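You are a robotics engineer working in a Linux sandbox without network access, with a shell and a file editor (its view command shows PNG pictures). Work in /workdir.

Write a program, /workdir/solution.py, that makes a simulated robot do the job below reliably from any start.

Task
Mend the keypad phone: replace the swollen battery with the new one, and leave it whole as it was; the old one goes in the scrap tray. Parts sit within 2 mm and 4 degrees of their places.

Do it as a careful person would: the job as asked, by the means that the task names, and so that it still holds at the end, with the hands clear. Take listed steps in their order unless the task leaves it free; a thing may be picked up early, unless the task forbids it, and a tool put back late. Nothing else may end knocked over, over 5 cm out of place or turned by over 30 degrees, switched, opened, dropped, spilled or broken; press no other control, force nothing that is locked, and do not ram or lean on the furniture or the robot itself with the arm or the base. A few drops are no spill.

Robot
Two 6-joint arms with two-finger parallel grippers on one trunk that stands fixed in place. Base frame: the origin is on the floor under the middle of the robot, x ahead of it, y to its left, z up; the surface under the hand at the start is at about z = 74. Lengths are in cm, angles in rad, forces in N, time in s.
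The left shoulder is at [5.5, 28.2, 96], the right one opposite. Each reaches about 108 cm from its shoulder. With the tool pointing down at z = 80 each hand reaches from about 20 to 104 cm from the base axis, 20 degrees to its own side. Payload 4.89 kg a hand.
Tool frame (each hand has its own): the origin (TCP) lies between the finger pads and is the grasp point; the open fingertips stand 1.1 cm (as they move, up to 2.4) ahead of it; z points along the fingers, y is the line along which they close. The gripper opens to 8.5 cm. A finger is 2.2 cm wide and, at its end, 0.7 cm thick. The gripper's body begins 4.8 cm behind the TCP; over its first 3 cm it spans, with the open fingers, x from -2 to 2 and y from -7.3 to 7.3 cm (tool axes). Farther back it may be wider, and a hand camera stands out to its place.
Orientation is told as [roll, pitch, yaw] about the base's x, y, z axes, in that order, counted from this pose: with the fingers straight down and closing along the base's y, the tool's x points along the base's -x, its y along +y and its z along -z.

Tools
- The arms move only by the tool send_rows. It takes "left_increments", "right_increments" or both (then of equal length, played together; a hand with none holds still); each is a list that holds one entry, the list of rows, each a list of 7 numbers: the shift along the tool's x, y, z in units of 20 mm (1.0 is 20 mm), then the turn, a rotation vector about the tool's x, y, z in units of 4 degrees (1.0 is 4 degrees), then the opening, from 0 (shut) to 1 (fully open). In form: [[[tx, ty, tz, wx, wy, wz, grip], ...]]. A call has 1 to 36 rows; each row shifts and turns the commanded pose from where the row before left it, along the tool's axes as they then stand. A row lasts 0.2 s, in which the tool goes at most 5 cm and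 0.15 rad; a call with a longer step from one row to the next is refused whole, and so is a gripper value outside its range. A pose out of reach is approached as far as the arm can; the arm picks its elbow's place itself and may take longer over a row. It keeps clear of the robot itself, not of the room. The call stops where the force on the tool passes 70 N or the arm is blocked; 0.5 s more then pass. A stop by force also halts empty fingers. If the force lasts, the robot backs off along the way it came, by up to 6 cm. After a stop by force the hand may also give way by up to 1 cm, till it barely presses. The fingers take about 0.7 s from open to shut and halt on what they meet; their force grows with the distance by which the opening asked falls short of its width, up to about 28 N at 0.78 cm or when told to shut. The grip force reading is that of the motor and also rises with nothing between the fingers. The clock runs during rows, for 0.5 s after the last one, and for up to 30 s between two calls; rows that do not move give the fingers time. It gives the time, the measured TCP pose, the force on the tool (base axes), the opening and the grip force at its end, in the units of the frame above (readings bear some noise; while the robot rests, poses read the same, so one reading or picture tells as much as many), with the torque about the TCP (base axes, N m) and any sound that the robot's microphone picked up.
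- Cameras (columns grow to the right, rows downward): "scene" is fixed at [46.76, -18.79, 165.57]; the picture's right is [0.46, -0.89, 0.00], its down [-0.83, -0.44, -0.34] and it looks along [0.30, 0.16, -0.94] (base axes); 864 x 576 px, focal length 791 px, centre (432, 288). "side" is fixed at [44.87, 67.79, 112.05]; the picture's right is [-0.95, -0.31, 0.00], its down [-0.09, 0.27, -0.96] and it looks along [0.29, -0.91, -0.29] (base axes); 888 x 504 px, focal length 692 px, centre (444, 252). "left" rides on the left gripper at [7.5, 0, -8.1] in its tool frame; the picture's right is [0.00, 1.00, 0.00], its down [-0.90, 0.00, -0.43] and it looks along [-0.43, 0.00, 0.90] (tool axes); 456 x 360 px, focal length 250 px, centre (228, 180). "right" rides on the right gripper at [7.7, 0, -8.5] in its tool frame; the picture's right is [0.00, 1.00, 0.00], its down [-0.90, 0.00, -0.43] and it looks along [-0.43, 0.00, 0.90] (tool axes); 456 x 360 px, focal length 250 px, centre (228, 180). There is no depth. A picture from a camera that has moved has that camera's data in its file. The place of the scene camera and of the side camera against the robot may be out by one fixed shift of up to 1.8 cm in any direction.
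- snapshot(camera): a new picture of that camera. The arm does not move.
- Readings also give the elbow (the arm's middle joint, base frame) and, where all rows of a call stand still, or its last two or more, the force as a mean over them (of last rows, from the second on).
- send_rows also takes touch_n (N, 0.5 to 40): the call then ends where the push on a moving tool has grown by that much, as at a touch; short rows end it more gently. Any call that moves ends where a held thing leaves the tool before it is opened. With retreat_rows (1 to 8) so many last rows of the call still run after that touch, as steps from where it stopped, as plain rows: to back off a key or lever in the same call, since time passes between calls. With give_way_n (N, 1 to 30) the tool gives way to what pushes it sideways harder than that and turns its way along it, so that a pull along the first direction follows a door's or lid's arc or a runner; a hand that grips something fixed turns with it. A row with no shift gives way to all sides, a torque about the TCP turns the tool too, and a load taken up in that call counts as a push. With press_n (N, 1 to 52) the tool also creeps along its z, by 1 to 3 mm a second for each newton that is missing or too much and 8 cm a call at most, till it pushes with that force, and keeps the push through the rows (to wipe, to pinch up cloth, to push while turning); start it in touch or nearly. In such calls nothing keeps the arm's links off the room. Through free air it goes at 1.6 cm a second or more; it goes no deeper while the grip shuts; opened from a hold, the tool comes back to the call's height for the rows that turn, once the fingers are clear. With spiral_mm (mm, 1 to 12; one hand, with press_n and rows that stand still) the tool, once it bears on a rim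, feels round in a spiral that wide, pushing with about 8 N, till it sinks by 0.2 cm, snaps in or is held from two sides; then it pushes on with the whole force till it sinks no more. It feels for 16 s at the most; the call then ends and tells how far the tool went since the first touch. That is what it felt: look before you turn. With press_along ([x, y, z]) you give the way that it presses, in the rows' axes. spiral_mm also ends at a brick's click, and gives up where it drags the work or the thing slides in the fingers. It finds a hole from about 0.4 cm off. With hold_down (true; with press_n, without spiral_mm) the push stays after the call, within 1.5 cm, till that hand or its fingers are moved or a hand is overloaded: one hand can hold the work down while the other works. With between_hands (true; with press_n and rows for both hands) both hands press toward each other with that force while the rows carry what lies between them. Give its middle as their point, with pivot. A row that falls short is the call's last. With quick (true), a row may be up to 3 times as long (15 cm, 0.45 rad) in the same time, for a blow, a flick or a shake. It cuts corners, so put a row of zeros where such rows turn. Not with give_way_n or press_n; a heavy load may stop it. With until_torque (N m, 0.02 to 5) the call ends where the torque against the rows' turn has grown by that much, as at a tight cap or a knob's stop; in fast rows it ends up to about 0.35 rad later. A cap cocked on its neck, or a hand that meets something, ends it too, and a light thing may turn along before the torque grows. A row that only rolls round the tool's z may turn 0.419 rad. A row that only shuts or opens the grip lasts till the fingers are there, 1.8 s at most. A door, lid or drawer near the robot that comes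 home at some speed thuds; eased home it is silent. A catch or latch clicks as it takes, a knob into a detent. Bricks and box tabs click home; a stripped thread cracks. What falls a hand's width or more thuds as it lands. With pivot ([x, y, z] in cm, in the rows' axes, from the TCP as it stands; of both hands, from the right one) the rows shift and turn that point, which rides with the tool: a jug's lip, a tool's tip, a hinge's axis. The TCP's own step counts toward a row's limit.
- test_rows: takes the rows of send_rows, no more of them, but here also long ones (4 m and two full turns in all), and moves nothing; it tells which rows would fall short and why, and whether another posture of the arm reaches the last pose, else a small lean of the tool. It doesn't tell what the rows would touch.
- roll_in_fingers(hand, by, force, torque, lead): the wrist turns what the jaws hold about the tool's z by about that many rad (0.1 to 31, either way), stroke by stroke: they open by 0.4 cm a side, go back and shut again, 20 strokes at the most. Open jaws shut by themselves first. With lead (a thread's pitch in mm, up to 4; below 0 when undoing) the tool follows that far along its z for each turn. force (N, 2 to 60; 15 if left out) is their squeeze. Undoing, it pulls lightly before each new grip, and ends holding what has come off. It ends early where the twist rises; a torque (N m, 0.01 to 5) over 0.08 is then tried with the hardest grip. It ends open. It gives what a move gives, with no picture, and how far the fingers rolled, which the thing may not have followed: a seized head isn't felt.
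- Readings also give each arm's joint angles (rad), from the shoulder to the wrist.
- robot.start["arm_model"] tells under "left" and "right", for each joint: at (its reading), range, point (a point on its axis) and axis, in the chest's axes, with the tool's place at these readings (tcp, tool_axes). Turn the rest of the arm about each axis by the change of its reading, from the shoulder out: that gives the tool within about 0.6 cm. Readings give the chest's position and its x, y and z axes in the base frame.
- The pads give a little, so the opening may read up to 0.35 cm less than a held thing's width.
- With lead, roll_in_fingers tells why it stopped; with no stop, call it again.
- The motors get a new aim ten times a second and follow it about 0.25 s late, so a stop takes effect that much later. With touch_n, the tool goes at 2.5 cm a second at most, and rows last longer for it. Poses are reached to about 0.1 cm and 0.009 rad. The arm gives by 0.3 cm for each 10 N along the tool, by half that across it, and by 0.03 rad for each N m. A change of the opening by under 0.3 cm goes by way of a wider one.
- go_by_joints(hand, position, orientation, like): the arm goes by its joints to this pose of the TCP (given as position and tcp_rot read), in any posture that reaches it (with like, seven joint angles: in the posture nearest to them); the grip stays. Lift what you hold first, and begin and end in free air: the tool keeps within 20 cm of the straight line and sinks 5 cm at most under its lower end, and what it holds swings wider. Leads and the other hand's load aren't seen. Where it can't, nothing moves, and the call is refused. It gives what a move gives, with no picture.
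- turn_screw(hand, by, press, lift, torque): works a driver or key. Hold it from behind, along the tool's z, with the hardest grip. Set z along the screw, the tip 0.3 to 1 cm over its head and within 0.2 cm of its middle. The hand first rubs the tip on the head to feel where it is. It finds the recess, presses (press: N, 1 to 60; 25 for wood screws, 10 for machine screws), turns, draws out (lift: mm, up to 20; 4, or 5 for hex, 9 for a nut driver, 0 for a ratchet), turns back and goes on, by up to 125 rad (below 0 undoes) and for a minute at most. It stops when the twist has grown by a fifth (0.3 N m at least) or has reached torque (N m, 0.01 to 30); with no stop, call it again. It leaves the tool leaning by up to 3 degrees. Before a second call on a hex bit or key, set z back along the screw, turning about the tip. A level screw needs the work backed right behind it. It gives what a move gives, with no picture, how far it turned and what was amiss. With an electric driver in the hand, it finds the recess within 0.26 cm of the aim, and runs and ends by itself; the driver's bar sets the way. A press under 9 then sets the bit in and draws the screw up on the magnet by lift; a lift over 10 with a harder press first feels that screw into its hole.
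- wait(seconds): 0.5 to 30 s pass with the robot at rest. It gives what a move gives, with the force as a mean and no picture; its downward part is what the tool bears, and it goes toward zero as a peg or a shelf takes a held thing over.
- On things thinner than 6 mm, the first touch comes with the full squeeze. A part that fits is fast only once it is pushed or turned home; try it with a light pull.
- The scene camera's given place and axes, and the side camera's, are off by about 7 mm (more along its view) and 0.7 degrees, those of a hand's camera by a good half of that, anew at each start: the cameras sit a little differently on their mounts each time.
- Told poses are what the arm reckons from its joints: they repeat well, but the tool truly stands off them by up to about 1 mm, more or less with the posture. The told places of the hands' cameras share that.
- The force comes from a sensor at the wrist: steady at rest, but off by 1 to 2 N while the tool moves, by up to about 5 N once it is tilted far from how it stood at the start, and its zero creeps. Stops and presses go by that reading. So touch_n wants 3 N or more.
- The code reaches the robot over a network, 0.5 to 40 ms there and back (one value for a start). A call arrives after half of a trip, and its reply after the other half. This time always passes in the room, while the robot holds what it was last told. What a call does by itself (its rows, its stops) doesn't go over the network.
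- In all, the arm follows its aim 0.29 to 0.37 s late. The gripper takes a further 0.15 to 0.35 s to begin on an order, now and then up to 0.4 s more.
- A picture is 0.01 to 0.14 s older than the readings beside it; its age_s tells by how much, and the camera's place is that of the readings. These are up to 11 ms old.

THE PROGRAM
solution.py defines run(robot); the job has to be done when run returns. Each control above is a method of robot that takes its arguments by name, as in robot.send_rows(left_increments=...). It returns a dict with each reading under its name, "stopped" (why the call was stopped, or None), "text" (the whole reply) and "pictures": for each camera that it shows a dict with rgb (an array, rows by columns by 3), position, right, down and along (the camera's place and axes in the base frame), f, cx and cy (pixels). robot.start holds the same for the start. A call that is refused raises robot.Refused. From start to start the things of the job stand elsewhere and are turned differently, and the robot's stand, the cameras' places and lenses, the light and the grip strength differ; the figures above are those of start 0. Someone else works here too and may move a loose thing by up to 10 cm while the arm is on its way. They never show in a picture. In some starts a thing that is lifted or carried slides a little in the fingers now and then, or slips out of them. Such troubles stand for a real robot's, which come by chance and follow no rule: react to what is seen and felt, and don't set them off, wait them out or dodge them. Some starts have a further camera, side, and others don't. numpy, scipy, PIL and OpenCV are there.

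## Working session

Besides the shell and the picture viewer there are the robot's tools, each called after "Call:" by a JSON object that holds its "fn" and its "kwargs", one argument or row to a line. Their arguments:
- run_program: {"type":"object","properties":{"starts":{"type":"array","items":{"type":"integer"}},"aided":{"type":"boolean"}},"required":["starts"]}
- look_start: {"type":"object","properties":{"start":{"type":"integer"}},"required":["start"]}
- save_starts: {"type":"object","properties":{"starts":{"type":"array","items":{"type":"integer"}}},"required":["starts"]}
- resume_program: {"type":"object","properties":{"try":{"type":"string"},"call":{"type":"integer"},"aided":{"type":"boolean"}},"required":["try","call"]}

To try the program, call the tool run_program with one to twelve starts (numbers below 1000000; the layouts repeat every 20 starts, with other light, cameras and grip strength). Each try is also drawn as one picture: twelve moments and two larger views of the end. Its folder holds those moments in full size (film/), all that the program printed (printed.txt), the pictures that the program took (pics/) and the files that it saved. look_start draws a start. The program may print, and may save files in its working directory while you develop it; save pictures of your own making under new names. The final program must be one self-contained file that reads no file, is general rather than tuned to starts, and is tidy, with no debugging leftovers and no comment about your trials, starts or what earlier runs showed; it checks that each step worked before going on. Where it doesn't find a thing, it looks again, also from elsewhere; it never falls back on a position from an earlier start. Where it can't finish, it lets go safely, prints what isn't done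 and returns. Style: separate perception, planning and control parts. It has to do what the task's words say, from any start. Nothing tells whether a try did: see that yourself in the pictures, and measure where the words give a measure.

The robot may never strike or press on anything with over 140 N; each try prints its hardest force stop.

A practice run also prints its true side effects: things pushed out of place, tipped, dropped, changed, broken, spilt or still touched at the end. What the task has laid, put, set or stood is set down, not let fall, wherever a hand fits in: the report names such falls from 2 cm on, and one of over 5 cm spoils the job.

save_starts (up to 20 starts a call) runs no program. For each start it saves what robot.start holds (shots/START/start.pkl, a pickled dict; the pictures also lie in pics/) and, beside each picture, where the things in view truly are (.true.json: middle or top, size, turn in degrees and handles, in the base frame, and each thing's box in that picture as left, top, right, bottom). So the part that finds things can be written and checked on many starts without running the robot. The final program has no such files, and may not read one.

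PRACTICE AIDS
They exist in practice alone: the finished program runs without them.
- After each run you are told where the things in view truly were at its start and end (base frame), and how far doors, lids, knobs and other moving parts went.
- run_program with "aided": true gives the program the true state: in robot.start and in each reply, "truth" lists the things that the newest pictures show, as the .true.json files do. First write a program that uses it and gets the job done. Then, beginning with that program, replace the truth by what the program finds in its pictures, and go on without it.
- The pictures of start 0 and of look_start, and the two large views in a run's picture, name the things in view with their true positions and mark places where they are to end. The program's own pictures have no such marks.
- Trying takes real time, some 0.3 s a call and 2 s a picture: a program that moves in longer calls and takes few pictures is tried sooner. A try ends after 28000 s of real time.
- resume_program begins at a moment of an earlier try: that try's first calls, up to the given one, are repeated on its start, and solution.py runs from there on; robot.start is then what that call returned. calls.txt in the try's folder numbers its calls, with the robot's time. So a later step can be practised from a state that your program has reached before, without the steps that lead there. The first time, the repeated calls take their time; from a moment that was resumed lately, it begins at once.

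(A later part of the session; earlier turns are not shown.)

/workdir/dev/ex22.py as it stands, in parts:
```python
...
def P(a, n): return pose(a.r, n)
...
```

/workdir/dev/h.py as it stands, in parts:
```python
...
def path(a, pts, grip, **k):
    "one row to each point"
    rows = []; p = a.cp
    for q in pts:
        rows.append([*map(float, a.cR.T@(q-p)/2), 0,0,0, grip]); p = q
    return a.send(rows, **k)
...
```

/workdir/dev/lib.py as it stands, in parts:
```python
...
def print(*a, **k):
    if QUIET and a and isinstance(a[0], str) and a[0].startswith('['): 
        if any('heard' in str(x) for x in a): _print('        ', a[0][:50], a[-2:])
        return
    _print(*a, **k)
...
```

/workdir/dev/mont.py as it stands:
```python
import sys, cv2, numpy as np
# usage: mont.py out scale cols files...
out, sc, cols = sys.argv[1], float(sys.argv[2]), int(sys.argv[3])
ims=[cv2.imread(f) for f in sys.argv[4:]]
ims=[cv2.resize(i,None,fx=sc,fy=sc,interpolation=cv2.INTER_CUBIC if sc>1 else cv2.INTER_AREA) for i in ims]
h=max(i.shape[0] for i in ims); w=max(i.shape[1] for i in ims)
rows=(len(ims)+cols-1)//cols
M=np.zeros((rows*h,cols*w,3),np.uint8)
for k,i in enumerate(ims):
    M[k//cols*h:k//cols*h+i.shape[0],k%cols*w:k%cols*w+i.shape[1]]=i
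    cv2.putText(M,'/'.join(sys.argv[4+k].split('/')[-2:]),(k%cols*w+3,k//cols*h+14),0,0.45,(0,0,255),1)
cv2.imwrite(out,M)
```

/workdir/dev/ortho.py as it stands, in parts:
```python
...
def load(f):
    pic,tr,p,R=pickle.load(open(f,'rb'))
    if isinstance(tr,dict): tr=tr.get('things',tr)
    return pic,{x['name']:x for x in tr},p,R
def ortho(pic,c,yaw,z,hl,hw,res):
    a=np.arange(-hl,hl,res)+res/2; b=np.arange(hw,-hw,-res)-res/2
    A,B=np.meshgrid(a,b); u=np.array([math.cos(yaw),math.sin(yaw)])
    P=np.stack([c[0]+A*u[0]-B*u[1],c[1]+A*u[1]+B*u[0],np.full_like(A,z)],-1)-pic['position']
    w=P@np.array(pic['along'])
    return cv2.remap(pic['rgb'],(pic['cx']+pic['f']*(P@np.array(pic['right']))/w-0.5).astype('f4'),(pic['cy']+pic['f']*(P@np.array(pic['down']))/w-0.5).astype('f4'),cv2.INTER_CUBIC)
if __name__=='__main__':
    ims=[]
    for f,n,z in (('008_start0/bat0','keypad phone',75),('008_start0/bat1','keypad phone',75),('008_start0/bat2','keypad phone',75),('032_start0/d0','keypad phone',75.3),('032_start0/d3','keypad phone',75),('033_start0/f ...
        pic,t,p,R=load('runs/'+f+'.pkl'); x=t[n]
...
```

```bash
cd /workdir; cat runs/032_start0/printed.txt | cut -c1-260; cat runs/031_start0/printed.txt | cut -c1-200 | head -60; python3 - <<'E'
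import pickle
r=pickle.load(open('/workdir/shots/3/start.pkl','rb'))
print({k:v for k,v in r.items() if k not in('pictures','arm_model','text')}); print(r['text'])
E
```

```text
[192.5] r  grip 0.54 p=[69.77 -9.16 77.56] F=[ 0.31 -0.48  0.49] w=4.61 gf=0.0 
[194.2] r  p=[69.78 -9.16 83.49] F=[-0.1 -0.2  0. ] w=8.5 gf=0.1 
{'d phone': ([70.2, -7.8, 75.0], [74.0, 76.1], -107.0, 0), 'battery': ([69.8, -9.1, 75.3], [75.0, 75.6], -107.0, 0), 'ry seal': ([55.4, -13.9, 75.5], [75.0, 75.9], 163.0, 0), 'k cover': ([56.1, -12.0, 74.5], [74.0, 75.0], -107.0, 0)}
[197.4] r  p=[ 55.37 -13.81  83.1 ] F=[ 0.4 -0.5  0.2] w=8.5 gf=0.1 
[198.9] r  p=[ 55.45 -13.89  80.03] F=[0.1 0.2 0.1] w=5.47 gf=0.0 
[199.9] r  p=[ 55.43 -13.89  77.48] F=[ 0.4 -0.1  0.5] w=5.47 gf=0.1 
[202.2] r  grip 0.00 p=[ 55.45 -13.87  77.6 ] F=[ 0.04 -0.41  2.05] w=2.09 gf=27.7 
[203.0] r  p=[ 55.39 -13.89  79.99] F=[ 0.3 -0.5 -0.3] w=2.09 gf=28.2 
[206.2] r  p=[69.77 -9.22 79.96] F=[-0.2 -0.8 -0.2] w=2.09 gf=27.9 
{'d phone': ([70.2, -7.8, 75.0], [74.0, 76.1], -107.0, 0), 'battery': ([69.8, -9.1, 75.3], [75.0, 75.6], -107.0, 0), 'ry seal': ([69.8, -9.2, 77.8], [77.4, 78.3], -107.0, 0), 'k cover': ([56.1, -12.0, 74.5], [74.0, 75.0], -107.0, 0)}
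[207.1] r  p=[69.89 -9.19 78.73] F=[ 0.  -0.1 -0.2] w=2.09 gf=27.8 
[209.1] r  p=[69.85 -9.19 78.25] F=[-0.2  0.2  0.9] w=2.09 gf=28.1 stopped in row 8  
[209.9] r  p=[69.86 -9.19 78.25] F=[-0.2 -0.2  0.7] w=2.09 gf=27.4 
{'d phone': ([70.2, -7.8, 75.0], [74.0, 76.1], -107.0, 0), 'battery': ([69.8, -9.1, 75.3], [75.0, 75.6], -107.0, 0), 'ry seal': ([69.8, -9.2, 76.1], [75.6, 76.6], -107.0, 0), 'k cover': ([56.1, -12.0, 74.5], [74.0, 75.0], -107.0, 0)}
[211.8] r  grip 1.00 p=[69.86 -9.18 78.25] F=[-0.17 -0.12  0.25] w=8.53 gf=0.1 
{'d phone': ([70.2, -7.8, 75.0], [74.0, 76.1], -107.0, 0), 'battery': ([69.8, -9.1, 75.3], [75.0, 75.6], -107.0, 0), 'ry seal': ([69.8, -9.1, 75.6], [75.1, 76.0], -107.0, 0), 'k cover': ([56.1, -12.0, 74.5], [74.0, 75.0], -107.0, 0)}
[212.8] r  p=[69.81 -9.19 83.26] F=[-0.1 -0.8 -0.2] w=8.53 gf=0.1 
{'d phone': ([70.2, -7.8, 75.0], [74.0, 76.1], -107.0, 0), 'battery': ([69.8, -9.1, 75.3], [75.0, 75.6], -107.0, 0), 'ry seal': ([69.8, -9.1, 75.6], [75.1, 76.0], -107.0, 0), 'k cover': ([56.1, -12.0, 74.5], [74.0, 75.0], -107.0, 0)}
[213.8] r  p=[72.61 -9.99 78.58] F=[-0.1 -0.4  0.3] w=5.33 gf=0.0 
[216.5] r  p=[72.62 -9.98 77.93] F=[-0.2  0.   0.8] w=5.33 gf=0.1 heard: snap | stopped in row 11  
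tip 75.8895591299429 {'d phone': ([70.2, -7.8, 75.0], [74.0, 76.1], -107.0, 0), 'battery': ([69.8, -9.1, 75.3], [75.0, 75.6], -107.0, 0), 'ry seal': ([69.8, -9.1, 75.4], [75.0, 75.9], -107.0, 0), 'k cover': ([56.1, -12.0, 74.5], [74.0, 75.0], -107.0, 0)}
[217.3] r  p=[72.64 -9.97 78.51] F=[ 0.1 -0.1 -1.2] w=5.33 gf=0.2 
[220.1] r  p=[ 72.64 -10.01  77.93] F=[-0.4  0.   1.4] w=5.36 gf=0.6 stopped in row 12  
tip 75.89575725195857 {'d phone': ([70.2, -7.8, 75.0], [74.0, 76.1], -107.0, 0), 'battery': ([69.8, -9.2, 75.3], [75.0, 75.6], -107.0, 0), 'ry seal': ([69.8, -9.1, 75.4], [75.0, 75.9], -107.0, 0), 'k cover': ([56.1, -12.0, 74.5], [74.0, 75.0], -107.0, 0)}
[220.9] r  p=[ 72.62 -10.    78.5 ] F=[ 0.3 -0.5 -0.6] w=5.33 gf=0.0 
[224.2] r  p=[ 72.65 -10.    77.89] F=[-0.7 -0.2  1.9] w=5.36 gf=0.8 stopped in row 13  
tip 75.85575725195856 {'d phone': ([70.2, -7.8, 75.0], [74.0, 76.1], -107.0, 0), 'battery': ([69.8, -9.2, 75.3], [75.0, 75.6], -107.0, 0), 'ry seal': ([69.8, -9.1, 75.4], [75.0, 75.9], -107.0, 0), 'k cover': ([56.1, -12.0, 74.5], [74.0, 75.0], -107.0, 0)}
[225.1] r  p=[72.63 -9.99 78.43] F=[ 0.1 -0.2 -0.6] w=5.33 gf=0.2 
[226.1] r  p=[ 72.65 -10.01  83.44] F=[ 0.3 -0.6 -0.6] w=5.33 gf=0.0 
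[150.7] l  p=[ 54.95  35.03 100.02] e=[-0.03  0.02  0.01] er=[ 0. -0. -0.] F=[ 0.2  0.4 -0.1] T=[-0.06  0.04  0.  ] w=1.33 gf=0.2 oF=[-0.4, -0.6, -0.3] 
[153.8] r  p=[75.    8.52 83.87] e=[-0.    0.01 -0.06] er=[-2.99  0.26 -1.53] F=[ 0.1 -0.6  0. ] T=[0.07 0.   0.  ] w=8.5 gf=0.0 oF=[0.3, 0.5, -0.1] 
ad phone [70.2, -7.8, 75.0] -107.0 t0 |  battery [75.0, 8.5, 75.6] -95.0 t0 | ery seal [55.4, -13.9, 75.5] 163.0 t0 | ck cover [56.1, -12.0, 74.5] -107.0 t0 |  battery [77.6, -26.9, 74.7] 90.0 t0 | ry
[155.2] r  p=[75.01  8.53 79.95] e=[ 0.01  0.01 -0.02] er=[-2.99  0.26 -1.53] F=[-0.4 -0.1  0.2] T=[ 0.01 -0.04  0.01] w=5.0 gf=0.1 oF=[0.4, 0.7, 0.1] 
[156.3] r  p=[75.07  8.42 77.83] e=[ 0.03 -0.04 -0.02] er=[-3.98  0.36 -3.53] F=[-0.2 -0.7  0.1] T=[ 0.07 -0.04  0.  ] w=5.0 gf=0.1 oF=[0.2, 0.3, 0.1] 
[158.3] r  grip 0.00 p=[75.05  8.44 77.83] e=[ 0.01 -0.01 -0.01] er=[-3.98  0.35 -1.53] F=[-0.14 -0.64 -0.01] T=[ 0.08 -0.05  0.  ] w=3.6 gf=27.8 oF=[0.2, 0.4, 0.3] 
[159.2] r  p=[75.01  8.44 79.85] e=[-0.02 -0.01  0.  ] er=[-3.98  0.35 -1.53] F=[-0.3 -0.3 -0.3] T=[ 0.04 -0.04  0.  ] w=3.6 gf=27.6 oF=[0.0, 0.2, 0.2] 
[160.8] r  p=[69.99 -8.92 82.09] e=[-0.    0.04  0.04] er=[-3.98  0.36 -3.53] F=[ 0.2  0.2 -0.6] T=[-0.05  0.04 -0.01] w=3.6 gf=27.3 oF=[0.7, 0.4, 0.2] 
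[161.8] r  p=[69.82 -9.11 79.04] e=[0.01 0.01 0.02] er=[-4.2   3.37  1.9 ] F=[-0.2  0.   0.1] T=[ 0.   -0.02  0.  ] w=3.6 gf=27.7 oF=[0.4, 0.5, -0.3] 
ad phone [70.2, -7.8, 75.0] -107.0 t0 |  battery [69.9, -9.1, 76.8] -107.0 t0 | ery seal [55.4, -13.9, 75.5] 163.0 t0 | ck cover [56.1, -12.0, 74.5] -107.0 t0 |  battery [77.6, -26.9, 74.7] 90.0 t0 | 
[162.7] r  p=[69.59 -9.56 78.28] e=[-0.03  0.03  0.04] er=[-4.2   3.37  1.9 ] F=[0.1 0.1 0.2] T=[-0.02  0.    0.01] w=3.6 gf=27.8 oF=[0.2, 0.2, -0.2] 
[164.9] r off [-0.15 -0.48  0.  ] p=[69.62 -9.59 77.74] e=[ 0. -0.  0.] er=[-4.49  2.41  2.91] F=[ 0.1 -0.3  1.1] T=[0.02 0.01 0.01] w=3.6 gf=27.3 oF=[0.3, 0.2, 0.0] stopped in row 9 (right hand): the
      ad phone [70.2, -7.8, 75.0] -107.0 t0 |  battery [69.6, -9.5, 75.5] -107.0 t0 | ery seal [55.4, -13.9, 75.5] 163.0 t0 | ck cover [56.1, -12.0, 74.5] -107.0 t0 |  battery [77.6, -26.9, 74.7] 90.0
[165.7] r up p=[69.58 -9.61 78.51] e=[-0.02 -0.01 -0.02] er=[-4.2   3.37  1.9 ] F=[ 0.  -0.2 -0.5] T=[ 0.03  0.01 -0.01] w=3.6 gf=27.7 oF=[0.2, 0.0, 0.1] 
      ad phone [70.2, -7.8, 75.0] -107.0 t0 |  battery [69.6, -9.5, 76.3] -107.0 t0 | ery seal [55.4, -13.9, 75.5] 163.0 t0 | ck cover [56.1, -12.0, 74.5] -107.0 t0 |  battery [77.6, -26.9, 74.7] 90.0
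[166.6] r  p=[69.71 -9.4  78.21] e=[0.   0.01 0.  ] er=[-4.2   3.37  3.9 ] F=[-0.6 -0.4  0.2] T=[ 0.04 -0.08  0.  ] w=3.6 gf=27.3 oF=[0.1, 0.0, -0.1] 
[168.7] r off [-0.09 -0.29  0.  ] p=[69.74 -9.4  77.75] e=[0.03 0.01 0.  ] er=[-4.2   3.37  3.9 ] F=[ 0.3 -0.4  0.5] T=[0.04 0.03 0.02] w=3.6 gf=27.5 oF=[0.3, -0.2, 0.1] stopped in row 8 (right hand):
      ad phone [70.2, -7.8, 75.0] -107.0 t0 |  battery [69.8, -9.4, 75.5] -107.0 t0 | ery seal [55.4, -13.9, 75.5] 163.0 t0 | ck cover [56.1, -12.0, 74.5] -107.0 t0 |  battery [77.6, -26.9, 74.7] 90.0
[169.5] r up p=[69.71 -9.4  78.52] e=[ 0.    0.01 -0.02] er=[-4.2   3.37  1.9 ] F=[ 0.  -0.3 -0.9] T=[ 0.04  0.   -0.01] w=3.6 gf=27.9 oF=[0.4, -0.2, 0.0] 
      ad phone [70.2, -7.8, 75.0] -107.0 t0 |  battery [69.8, -9.4, 76.3] -107.0 t0 | ery seal [55.4, -13.9, 75.5] 163.0 t0 | ck cover [56.1, -12.0, 74.5] -107.0 t0 |  battery [77.6, -26.9, 74.7] 90.0
[170.4] r  p=[70.02 -9.25 78.18] e=[-0.03 -0.01 -0.01] er=[-4.2   3.37  1.9 ] F=[-0.2 -0.6 -0.3] T=[ 0.07 -0.03  0.  ] w=3.6 gf=27.5 oF=[0.5, -0.2, 0.0] 
[172.3] r off [ 0.29 -0.09  0.  ] p=[70.1  -9.24 77.74] e=[ 0.05 -0.    0.  ] er=[-2.29  2.79  1.91] F=[ 0.2 -0.4  0.7] T=[0.07 0.01 0.02] w=3.6 gf=28.0 oF=[0.4, -0.1, 0.5] stopped in row 7 (right han
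      ad phone [70.2, -7.8, 75.0] -107.0 t0 |  battery [70.1, -9.2, 75.5] -107.0 t0 | ery seal [55.4, -13.9, 75.5] 163.0 t0 | ck cover [56.1, -12.0, 74.5] -107.0 t0 |  battery [77.6, -26.9, 74.7] 90.0
[173.2] r up p=[70.11 -9.26 78.56] e=[ 0.03 -0.01  0.01] er=[-4.2   3.37  1.9 ] F=[-0.2 -0.4 -0.6] T=[ 0.05 -0.02 -0.01] w=3.6 gf=27.6 oF=[0.3, 0.2, 0.0] 
      ad phone [70.2, -7.8, 75.0] -107.0 t0 |  battery [70.1, -9.2, 76.3] -107.0 t0 | ery seal [55.4, -13.9, 75.5] 163.0 t0 | ck cover [56.1, -12.0, 74.5] -107.0 t0 |  battery [77.6, -26.9, 74.7] 90.0
[174.0] r  p=[69.75 -9.33 78.18] e=[ 0.01  0.   -0.01] er=[-4.2   3.37  1.9 ] F=[ 0.1 -0.6 -0.3] T=[0.08 0.02 0.01] w=3.6 gf=27.4 oF=[0.3, 0.3, 0.2] 
[176.1] r off [-0.06 -0.19  0.  ] p=[69.76 -9.32 77.73] e=[0.02 0.01 0.  ] er=[-4.49  2.41  3.91] F=[ 0.2 -0.4  1. ] T=[0.05 0.01 0.01] w=3.6 gf=26.9 oF=[0.4, 0.3, 0.0] stopped in row 8 (right hand): 
      ad phone [70.2, -7.8, 75.0] -107.0 t0 |  battery [69.8, -9.3, 75.5] -107.0 t0 | ery seal [55.4, -13.9, 75.5] 163.0 t0 | ck cover [56.1, -12.0, 74.5] -107.0 t0 |  battery [77.6, -26.9, 74.7] 90.0
[176.9] r up p=[69.73 -9.32 78.54] e=[-0.01  0.01  0.01] er=[-4.2   3.37  1.9 ] F=[ 0.1 -0.4 -0.5] T=[ 0.05  0.01 -0.01] w=3.6 gf=27.4 oF=[0.2, 0.2, 0.5] 
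      ad phone [70.2, -7.8, 75.0] -107.0 t0 |  battery [69.8, -9.3, 76.3] -107.0 t0 | ery seal [55.4, -13.9, 75.5] 163.0 t0 | ck cover [56.1, -12.0, 74.5] -107.0 t0 |  battery [77.6, -26.9, 74.7] 90.0
[177.8] r  p=[69.96 -9.21 78.21] e=[-0.01 -0.01  0.  ] er=[-4.2   3.37  1.9 ] F=[ 0.  -0.5  0.1] T=[ 0.05 -0.01  0.  ] w=3.6 gf=28.5 oF=[0.2, 0.7, 0.2] 
[179.9] r off [ 0.19 -0.06  0.  ] p=[69.92 -9.22 77.74] e=[-0.05 -0.02  0.  ] er=[-2.29  2.79  1.91] F=[ 0.2 -0.3  0.2] T=[0.06 0.   0.01] w=3.6 gf=27.7 oF=[0.3, 0.3, 0.5] stopped in row 8 (right hand
      ad phone [70.2, -7.8, 75.0] -107.0 t0 |  battery [70.0, -9.2, 75.5] -107.0 t0 | ery seal [55.4, -13.9, 75.5] 163.0 t0 | ck cover [56.1, -12.0, 74.5] -107.0 t0 |  battery [77.6, -26.9, 74.7] 90.0
[180.7] r up p=[69.97 -9.18 78.52] e=[-0.    0.01 -0.01] er=[-4.2   3.37  2.9 ] F=[ 0.2 -0.3 -1. ] T=[0.03 0.04 0.  ] w=3.6 gf=26.9 oF=[0.3, 0.1, 0.5] 
      ad phone [70.2, -7.8, 75.0] -107.0 t0 |  battery [70.0, -9.1, 76.3] -107.0 t0 | ery seal [55.4, -13.9, 75.5] 163.0 t0 | ck cover [56.1, -12.0, 74.5] -107.0 t0 |  battery [77.6, -26.9, 74.7] 90.0
[181.6] r  p=[69.79 -9.3  78.22] e=[ 0.01 -0.03  0.01] er=[-4.2   3.37  1.9 ] F=[ 0.4 -0.1  0. ] T=[0.01 0.07 0.01] w=3.6 gf=28.1 oF=[0.1, 0.3, 0.3] 
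[183.4] r off [-0.03 -0.1   0.  ] p=[69.79 -9.28 77.75] e=[ 0.01 -0.01  0.  ] er=[-4.2   3.37  2.9 ] F=[ 0.2 -0.9  0.8] T=[0.11 0.   0.01] w=3.6 gf=28.3 oF=[0.4, 0.5, 0.1] stopped in row 7 (right hand
      ad phone [70.2, -7.8, 75.0] -107.0 t0 |  battery [69.8, -9.2, 75.5] -107.0 t0 | ery seal [55.4, -13.9, 75.5] 163.0 t0 | ck cover [56.1, -12.0, 74.5] -107.0 t0 |  battery [77.6, -26.9, 74.7] 90.0
[184.3] r up p=[69.79 -9.31 78.55] e=[ 0.01 -0.02  0.  ] er=[-4.2   3.37  1.9 ] F=[ 0.3 -0.4 -0.7] T=[ 0.03  0.03 -0.01] w=3.6 gf=27.6 oF=[0.4, 0.1, -0.1] 
      ad phone [70.2, -7.8, 75.0] -107.0 t0 |  battery [69.8, -9.2, 76.3] -107.0 t0 | ery seal [55.4, -13.9, 75.5] 163.0 t0 | ck cover [56.1, -12.0, 74.5] -107.0 t0 |  battery [77.6, -26.9, 74.7] 90.0
[185.1] r  p=[69.82 -9.15 78.23] e=[-0.03  0.01  0.02] er=[-5.16  3.66  3.9 ] F=[ 0.1 -0.5 -0.2] T=[0.06 0.02 0.01] w=3.6 gf=28.0 oF=[0.5, 0.4, 0.0] 
[187.1] r off [ 0.1  -0.03  0.  ] p=[69.82 -9.15 77.62] e=[-0.03  0.01  0.  ] er=[-4.2   3.37  1.9 ] F=[ 0.1 -0.5 -0.1] T=[0.07 0.03 0.  ] w=3.6 gf=27.8 oF=[0.5, 0.1, -0.1] stopped in row 8 (right han
      ad phone [70.2, -7.8, 75.0] -107.0 t0 |  battery [69.9, -9.1, 75.4] -107.0 t0 | ery seal [55.4, -13.9, 75.5] 163.0 t0 | ck cover [56.1, -12.0, 74.5] -107.0 t0 |  battery [77.6, -26.9, 74.7] 90.0
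[188.0] r up p=[69.88 -9.09 78.46] e=[0.01 0.03 0.02] er=[-4.2   3.37  1.9 ] F=[-0.1 -0.6 -0.6] T=[ 0.05  0.   -0.01] w=3.6 gf=27.3 oF=[0.5, 0.1, 0.5] 
      ad phone [70.2, -7.8, 75.0] -107.0 t0 |  battery [69.9, -9.1, 76.2] -107.0 t0 | ery seal [55.4, -13.9, 75.5] 163.0 t0 | ck cover [56.1, -12.0, 74.5] -107.0 t0 |  battery [77.6, -26.9, 74.7] 90.0
[188.8] r  p=[69.75 -9.18 78.15] e=[-0.02 -0.02 -0.03] er=[-4.2   3.37  2.9 ] F=[ 0.2 -0.5 -0.3] T=[0.05 0.02 0.01] w=3.6 gf=27.6 oF=[0.9, 0.2, 0.3] 
[191.3] r off [-0. -0.  0.] p=[69.77 -9.16 77.55] e=[-0. -0.  0.] er=[-2.29  2.79  1.91] F=[ 0.5 -0.6  0.9] T=[0.09 0.06 0.01] w=3.6 gf=27.4 oF=[0.5, 0.3, -0.1] stopped in row 10 (right hand): the for
      ad phone [70.2, -7.8, 75.0] -107.0 t0 |  battery [69.8, -9.1, 75.3] -107.0 t0 | ery seal [55.4, -13.9, 75.5] 163.0 t0 | ck cover [56.1, -12.0, 74.5] -107.0 t0 |  battery [77.6, -26.9, 74.7] 90.0
[192.1] r up p=[69.76 -9.17 78.32] e=[-0.01 -0.01 -0.02] er=[-4.2   3.37  3.9 ] F=[ 0.2 -0.4 -0.8] T=[ 0.04  0.01 -0.01] w=3.6 gf=27.5 oF=[0.3, 0.2, 0.0] 
      ad phone [70.2, -7.8, 75.0] -107.0 t0 |  battery [69.8, -9.1, 76.1] -107.0 t0 | ery seal [55.4, -13.9, 75.5] 163.0 t0 | ck cover [56.1, -12.0, 74.5] -107.0 t0 |  battery [77.6, -26.9, 74.7] 90.0
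{'stopped': None, 'clock': 0.0, 'left_position': [53.11, 17.92, 103.29], 'left_tcp_rot': [0.0, 0.0, 0.0], 'left_force': [0.0, 0.0, 0.0], 'left_ft_torque': [0.0, 0.0, 0.0], 'left_grip_width': 8.52, 'left_grip_force': 0.1, 'left_joint angles': [0.216, 0.082, 0.0, 1.77, 1.852, 1.571, 0.216], 'left_elbow': [9.29, 40.6, 138.41], 'right_position': [51.76, -30.25, 105.89], 'right_tcp_rot': [0.0, 0.002, -0.002], 'right_force': [0.0, 0.0, 0.0], 'right_ft_torque': [0.0, 0.0, 0.0], 'right_grip_width': 8.52, 'right_grip_force': 0.1, 'right_joint angles': [-0.037, -0.07, 0.0, 1.854, 1.782, 1.571, -0.035], 'right_elbow': [3.09, -41.2, 138.4], 'chest position': [0.02, 0.01, 96.01], 'chest axes': [[1.0, 0.0, 0.0], [0.0, 1.0, 0.0], [0.0, 0.0, 1.0]]}
clock: 0.0
left_position: [53.11, 17.92, 103.29]
left_tcp_rot: [0.0, 0.0, 0.0]
left_force: [0.0, 0.0, 0.0]
left_ft_torque: [0.0, 0.0, 0.0]
left_grip_width: 8.52
left_grip_force: 0.1
left_joint angles: [0.216, 0.082, 0.0, 1.77, 1.852, 1.571, 0.216]
left_elbow: [9.29, 40.6, 138.41]
right_position: [51.76, -30.25, 105.89]
right_tcp_rot: [0.0, 0.002, -0.002]
right_force: [0.0, 0.0, 0.0]
right_ft_torque: [0.0, 0.0, 0.0]
right_grip_width: 8.52
right_grip_force: 0.1
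right_joint angles: [-0.037, -0.07, 0.0, 1.854, 1.782, 1.571, -0.035]
right_elbow: [3.09, -41.2, 138.4]
chest position: [0.02, 0.01, 96.01]
chest axes: [[1.0, 0.0, 0.0], [0.0, 1.0, 0.0], [0.0, 0.0, 1.0]]
```

```bash
cd /workdir; cat > dev/col.py <<'E'
import sys; sys.path.insert(0,'dev')
from ortho import *
import json
np.set_printoptions(precision=2,suppress=True,linewidth=200)
def med(pic,c,yaw,z,dx,dy,hl,hw,q=50):
    u=np.array([math.cos(yaw),math.sin(yaw)]); cc=np.array(c[:2])+u*dx+np.array([-u[1],u[0]])*dy
    return np.percentile(ortho(pic,cc,yaw,z,hl,hw,0.05).reshape(-1,3).astype(float),q,axis=0)
def rep(n,c,m):
    q=(c+8)/(m+8); return f"{n} {math.log(q[0]/q[1]):+.2f} {math.log(q[2]/q[1]):+.2f} {q.mean():.2f}"
if __name__=='__main__':
  for s in range(20):
    r=pickle.load(open(f'shots/{s}/start.pkl','rb')); pic=r['pictures']['scene']
    t={x['name']:x for x in json.load(open(f'shots/{s}/pics/000_scene.true.json'))['things']}
    tr=t['scrap tray']; P=t['keypad phone']; yp=math.radians(P['yaw']); B=t['new battery']
    m=med(pic,P['centre'],yp,74,0,0,14,10,60)
    print(s,m,rep('| yel',med(pic,P['centre'],yp,76,1.4,0,3,1.5),m),rep('| head',med(pic,P['centre'],yp,76,-4.8,0,0.6,1.5),m),rep('| blue',med(pic,B['centre'],math.radians(B['yaw']),75.9,0,0,2,1.2),m),rep('| red',med(pic,tr['centre'],0,74.4,0,0,3,3),m))
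  for f,n,z,regs in (('030_start0/c0','swollen battery',75.6,[('stain',0.2,0,1.6,1),('gold',-2.45,-0.9,0.2,0.5),('grey',-2.4,0.8,0.25,0.5),('mat',0,-4.5,2,1),('seal',0,4,2,1)]),('030_start0/c2','swollen battery',75,[('stain',0.2,0,1.6,1),('gold',-2.45,-0.9,0.2,0.5),('grey',-2.4,0.8,0.25,0.5),('mat',0,-9,2,1),('red',0,4,2,1)]),('011_start0/old0','swollen battery',74.6,[('stain',0.2,0,1.6,1),('gold',-2.45,-0.9,0.2,0.5),('grey',-2.4,0.8,0.25,0.5),('mat',0,-4,2,1)]),('008_start0/bat0','keypad phone',75,[('plate',1.4,0,1.6,1),('gold',-0.8,-0.7,0.2,0.5),('head',-6,0,0.5,1.5),('mat',0,-5,3,1),('mat2',10,0,2,2)]),('032_start0/d0','keypad phone',75.6,[('blue',1.4,0,2,1.2),('mat',0,-5,3,1),('mat2',10,0,2,2)])):
    pic,t,p,R=load('runs/'+f+'.pkl'); x=t[n]
    cs={k:med(pic,x['centre'],math.radians(x['yaw']),z,*g) for k,*g in regs}
    print(f,cs['mat'],*[rep('| '+k,c,cs['mat']) for k,c in cs.items()])
E
python3 dev/col.py; python3 dev/mont.py view/m.png 1.3 3 runs/011_start0/old0.png runs/011_start0/old1.png runs/005_start0/seal3.png
```

```text
0 [171. 174. 170.] | yel +0.17 -0.53 0.98 | head -0.07 +0.14 0.48 | blue -0.58 +0.52 0.79 | red +0.60 +0.08 0.79
1 [184. 181. 169.] | yel +0.18 -0.48 1.03 | head -0.06 +0.12 0.50 | blue -0.02 +0.07 1.41 | red +0.55 +0.07 0.80
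2 [185. 196. 196.] | yel +0.16 -0.47 1.01 | head -0.04 +0.14 0.56 | blue -0.44 +0.46 0.80 | red +0.54 +0.07 0.81
3 [149. 157. 157.] | yel +0.20 -0.68 0.94 | head -0.06 +0.16 0.44 | blue -0.55 +0.48 0.82 | red +0.64 +0.05 0.73
4 [139. 148. 148.] | yel +0.21 -0.72 0.95 | head -0.06 +0.14 0.48 | blue -0.17 +0.41 0.82 | red +0.73 +0.04 0.70
5 [166. 172. 165.] | yel +0.19 -0.59 0.98 | head -0.07 +0.13 0.48 | blue -0.57 +0.52 0.80 | red +0.57 +0.06 0.81
6 [170. 173. 160.] | yel +0.21 -0.72 0.92 | head +0.16 +0.01 0.50 | blue -0.49 +0.53 0.75 | red +0.70 +0.04 0.66
7 [182. 188. 188.] | yel +0.15 -0.49 0.98 | head -0.04 +0.14 0.48 | blue -0.32 +0.36 0.84 | red +0.61 +0.06 0.74
8 [175. 183. 176.] | yel +0.20 -0.53 0.97 | head +0.03 +0.03 0.56 | blue -0.09 +0.15 1.13 | red +0.54 +0.08 0.77
9 [171. 178. 180.] | yel +0.20 -0.59 0.99 | head -0.02 +0.13 0.48 | blue -0.27 +0.43 0.89 | red +0.84 +0.02 0.65
10 [152. 153. 147.] | yel +0.20 -0.72 0.95 | head -0.07 +0.14 0.45 | blue -0.45 +0.50 0.78 | red +0.61 +0.07 0.75
11 [147. 159. 155.] | yel +0.20 -0.52 1.02 | head -0.05 +0.14 0.48 | blue -0.12 +0.40 0.89 | red +0.73 +0.06 0.72
12 [166. 165. 158.] | yel +0.21 -0.65 0.93 | head +0.21 -0.68 0.93 | blue -0.08 +0.19 1.13 | red +0.73 +0.06 0.69
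13 [149. 153. 141.] | yel +0.21 -0.70 0.94 | head -0.06 +0.08 0.47 | blue -0.25 +0.39 0.91 | red +0.76 +0.04 0.66
14 [163. 167. 159.] | yel +0.22 -0.76 0.92 | head +0.22 -0.79 0.90 | blue -0.25 +0.40 0.89 | red +0.71 +0.07 0.70
15 [180. 185. 177.] | yel +0.19 -0.64 0.94 | head -0.06 +0.14 0.46 | blue -0.21 +0.26 0.94 | red +0.61 +0.05 0.73
16 [149. 158. 157.] | yel +0.20 -0.58 0.98 | head -0.04 +0.14 0.47 | blue -0.49 +0.52 0.77 | red +0.63 +0.06 0.73
17 [164. 167. 163.] | yel +0.19 -0.50 1.03 | head -0.06 +0.12 0.50 | blue -0.45 +0.48 0.83 | red +0.79 +0.01 0.55
18 [184. 188. 177.] | yel +0.18 -0.51 1.00 | head -0.03 +0.15 0.52 | blue -0.12 +0.15 1.23 | red +0.48 +0.11 0.84
19 [165. 171. 172.] | yel +0.20 -0.64 0.95 | head -0.06 +0.15 0.46 | blue -0.21 +0.45 0.79 | red +0.67 +0.05 0.70
030_start0/c0 [182. 185. 181.] | stain +0.04 -0.09 0.72 | gold +0.12 -1.49 0.91 | grey -0.01 -0.02 0.96 | mat +0.00 +0.00 1.00 | seal +0.64 -0.52 0.60
030_start0/c2 [71. 76. 86.] | stain +0.09 -0.22 1.22 | gold +0.18 -1.01 1.51 | grey +0.04 -0.14 1.82 | mat +0.00 +0.00 1.00 | red +0.70 -0.09 1.40
011_start0/old0 [44. 49. 56.] | stain +0.12 -0.25 2.52 | gold +0.21 -1.48 2.26 | grey +0.07 -0.16 2.98 | mat +0.00 +0.00 1.00
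008_start0/bat0 [186. 189. 185.] | plate -0.09 +0.14 0.67 | gold +0.13 -1.34 0.84 | head -0.08 +0.16 0.40 | mat +0.00 +0.00 1.00 | mat2 -0.00 -0.01 0.59
032_start0/d0 [142.5 145.  141. ] | blue -0.38 +0.48 0.81 | mat +0.00 +0.00 1.00 | mat2 -0.00 +0.01 0.97
```

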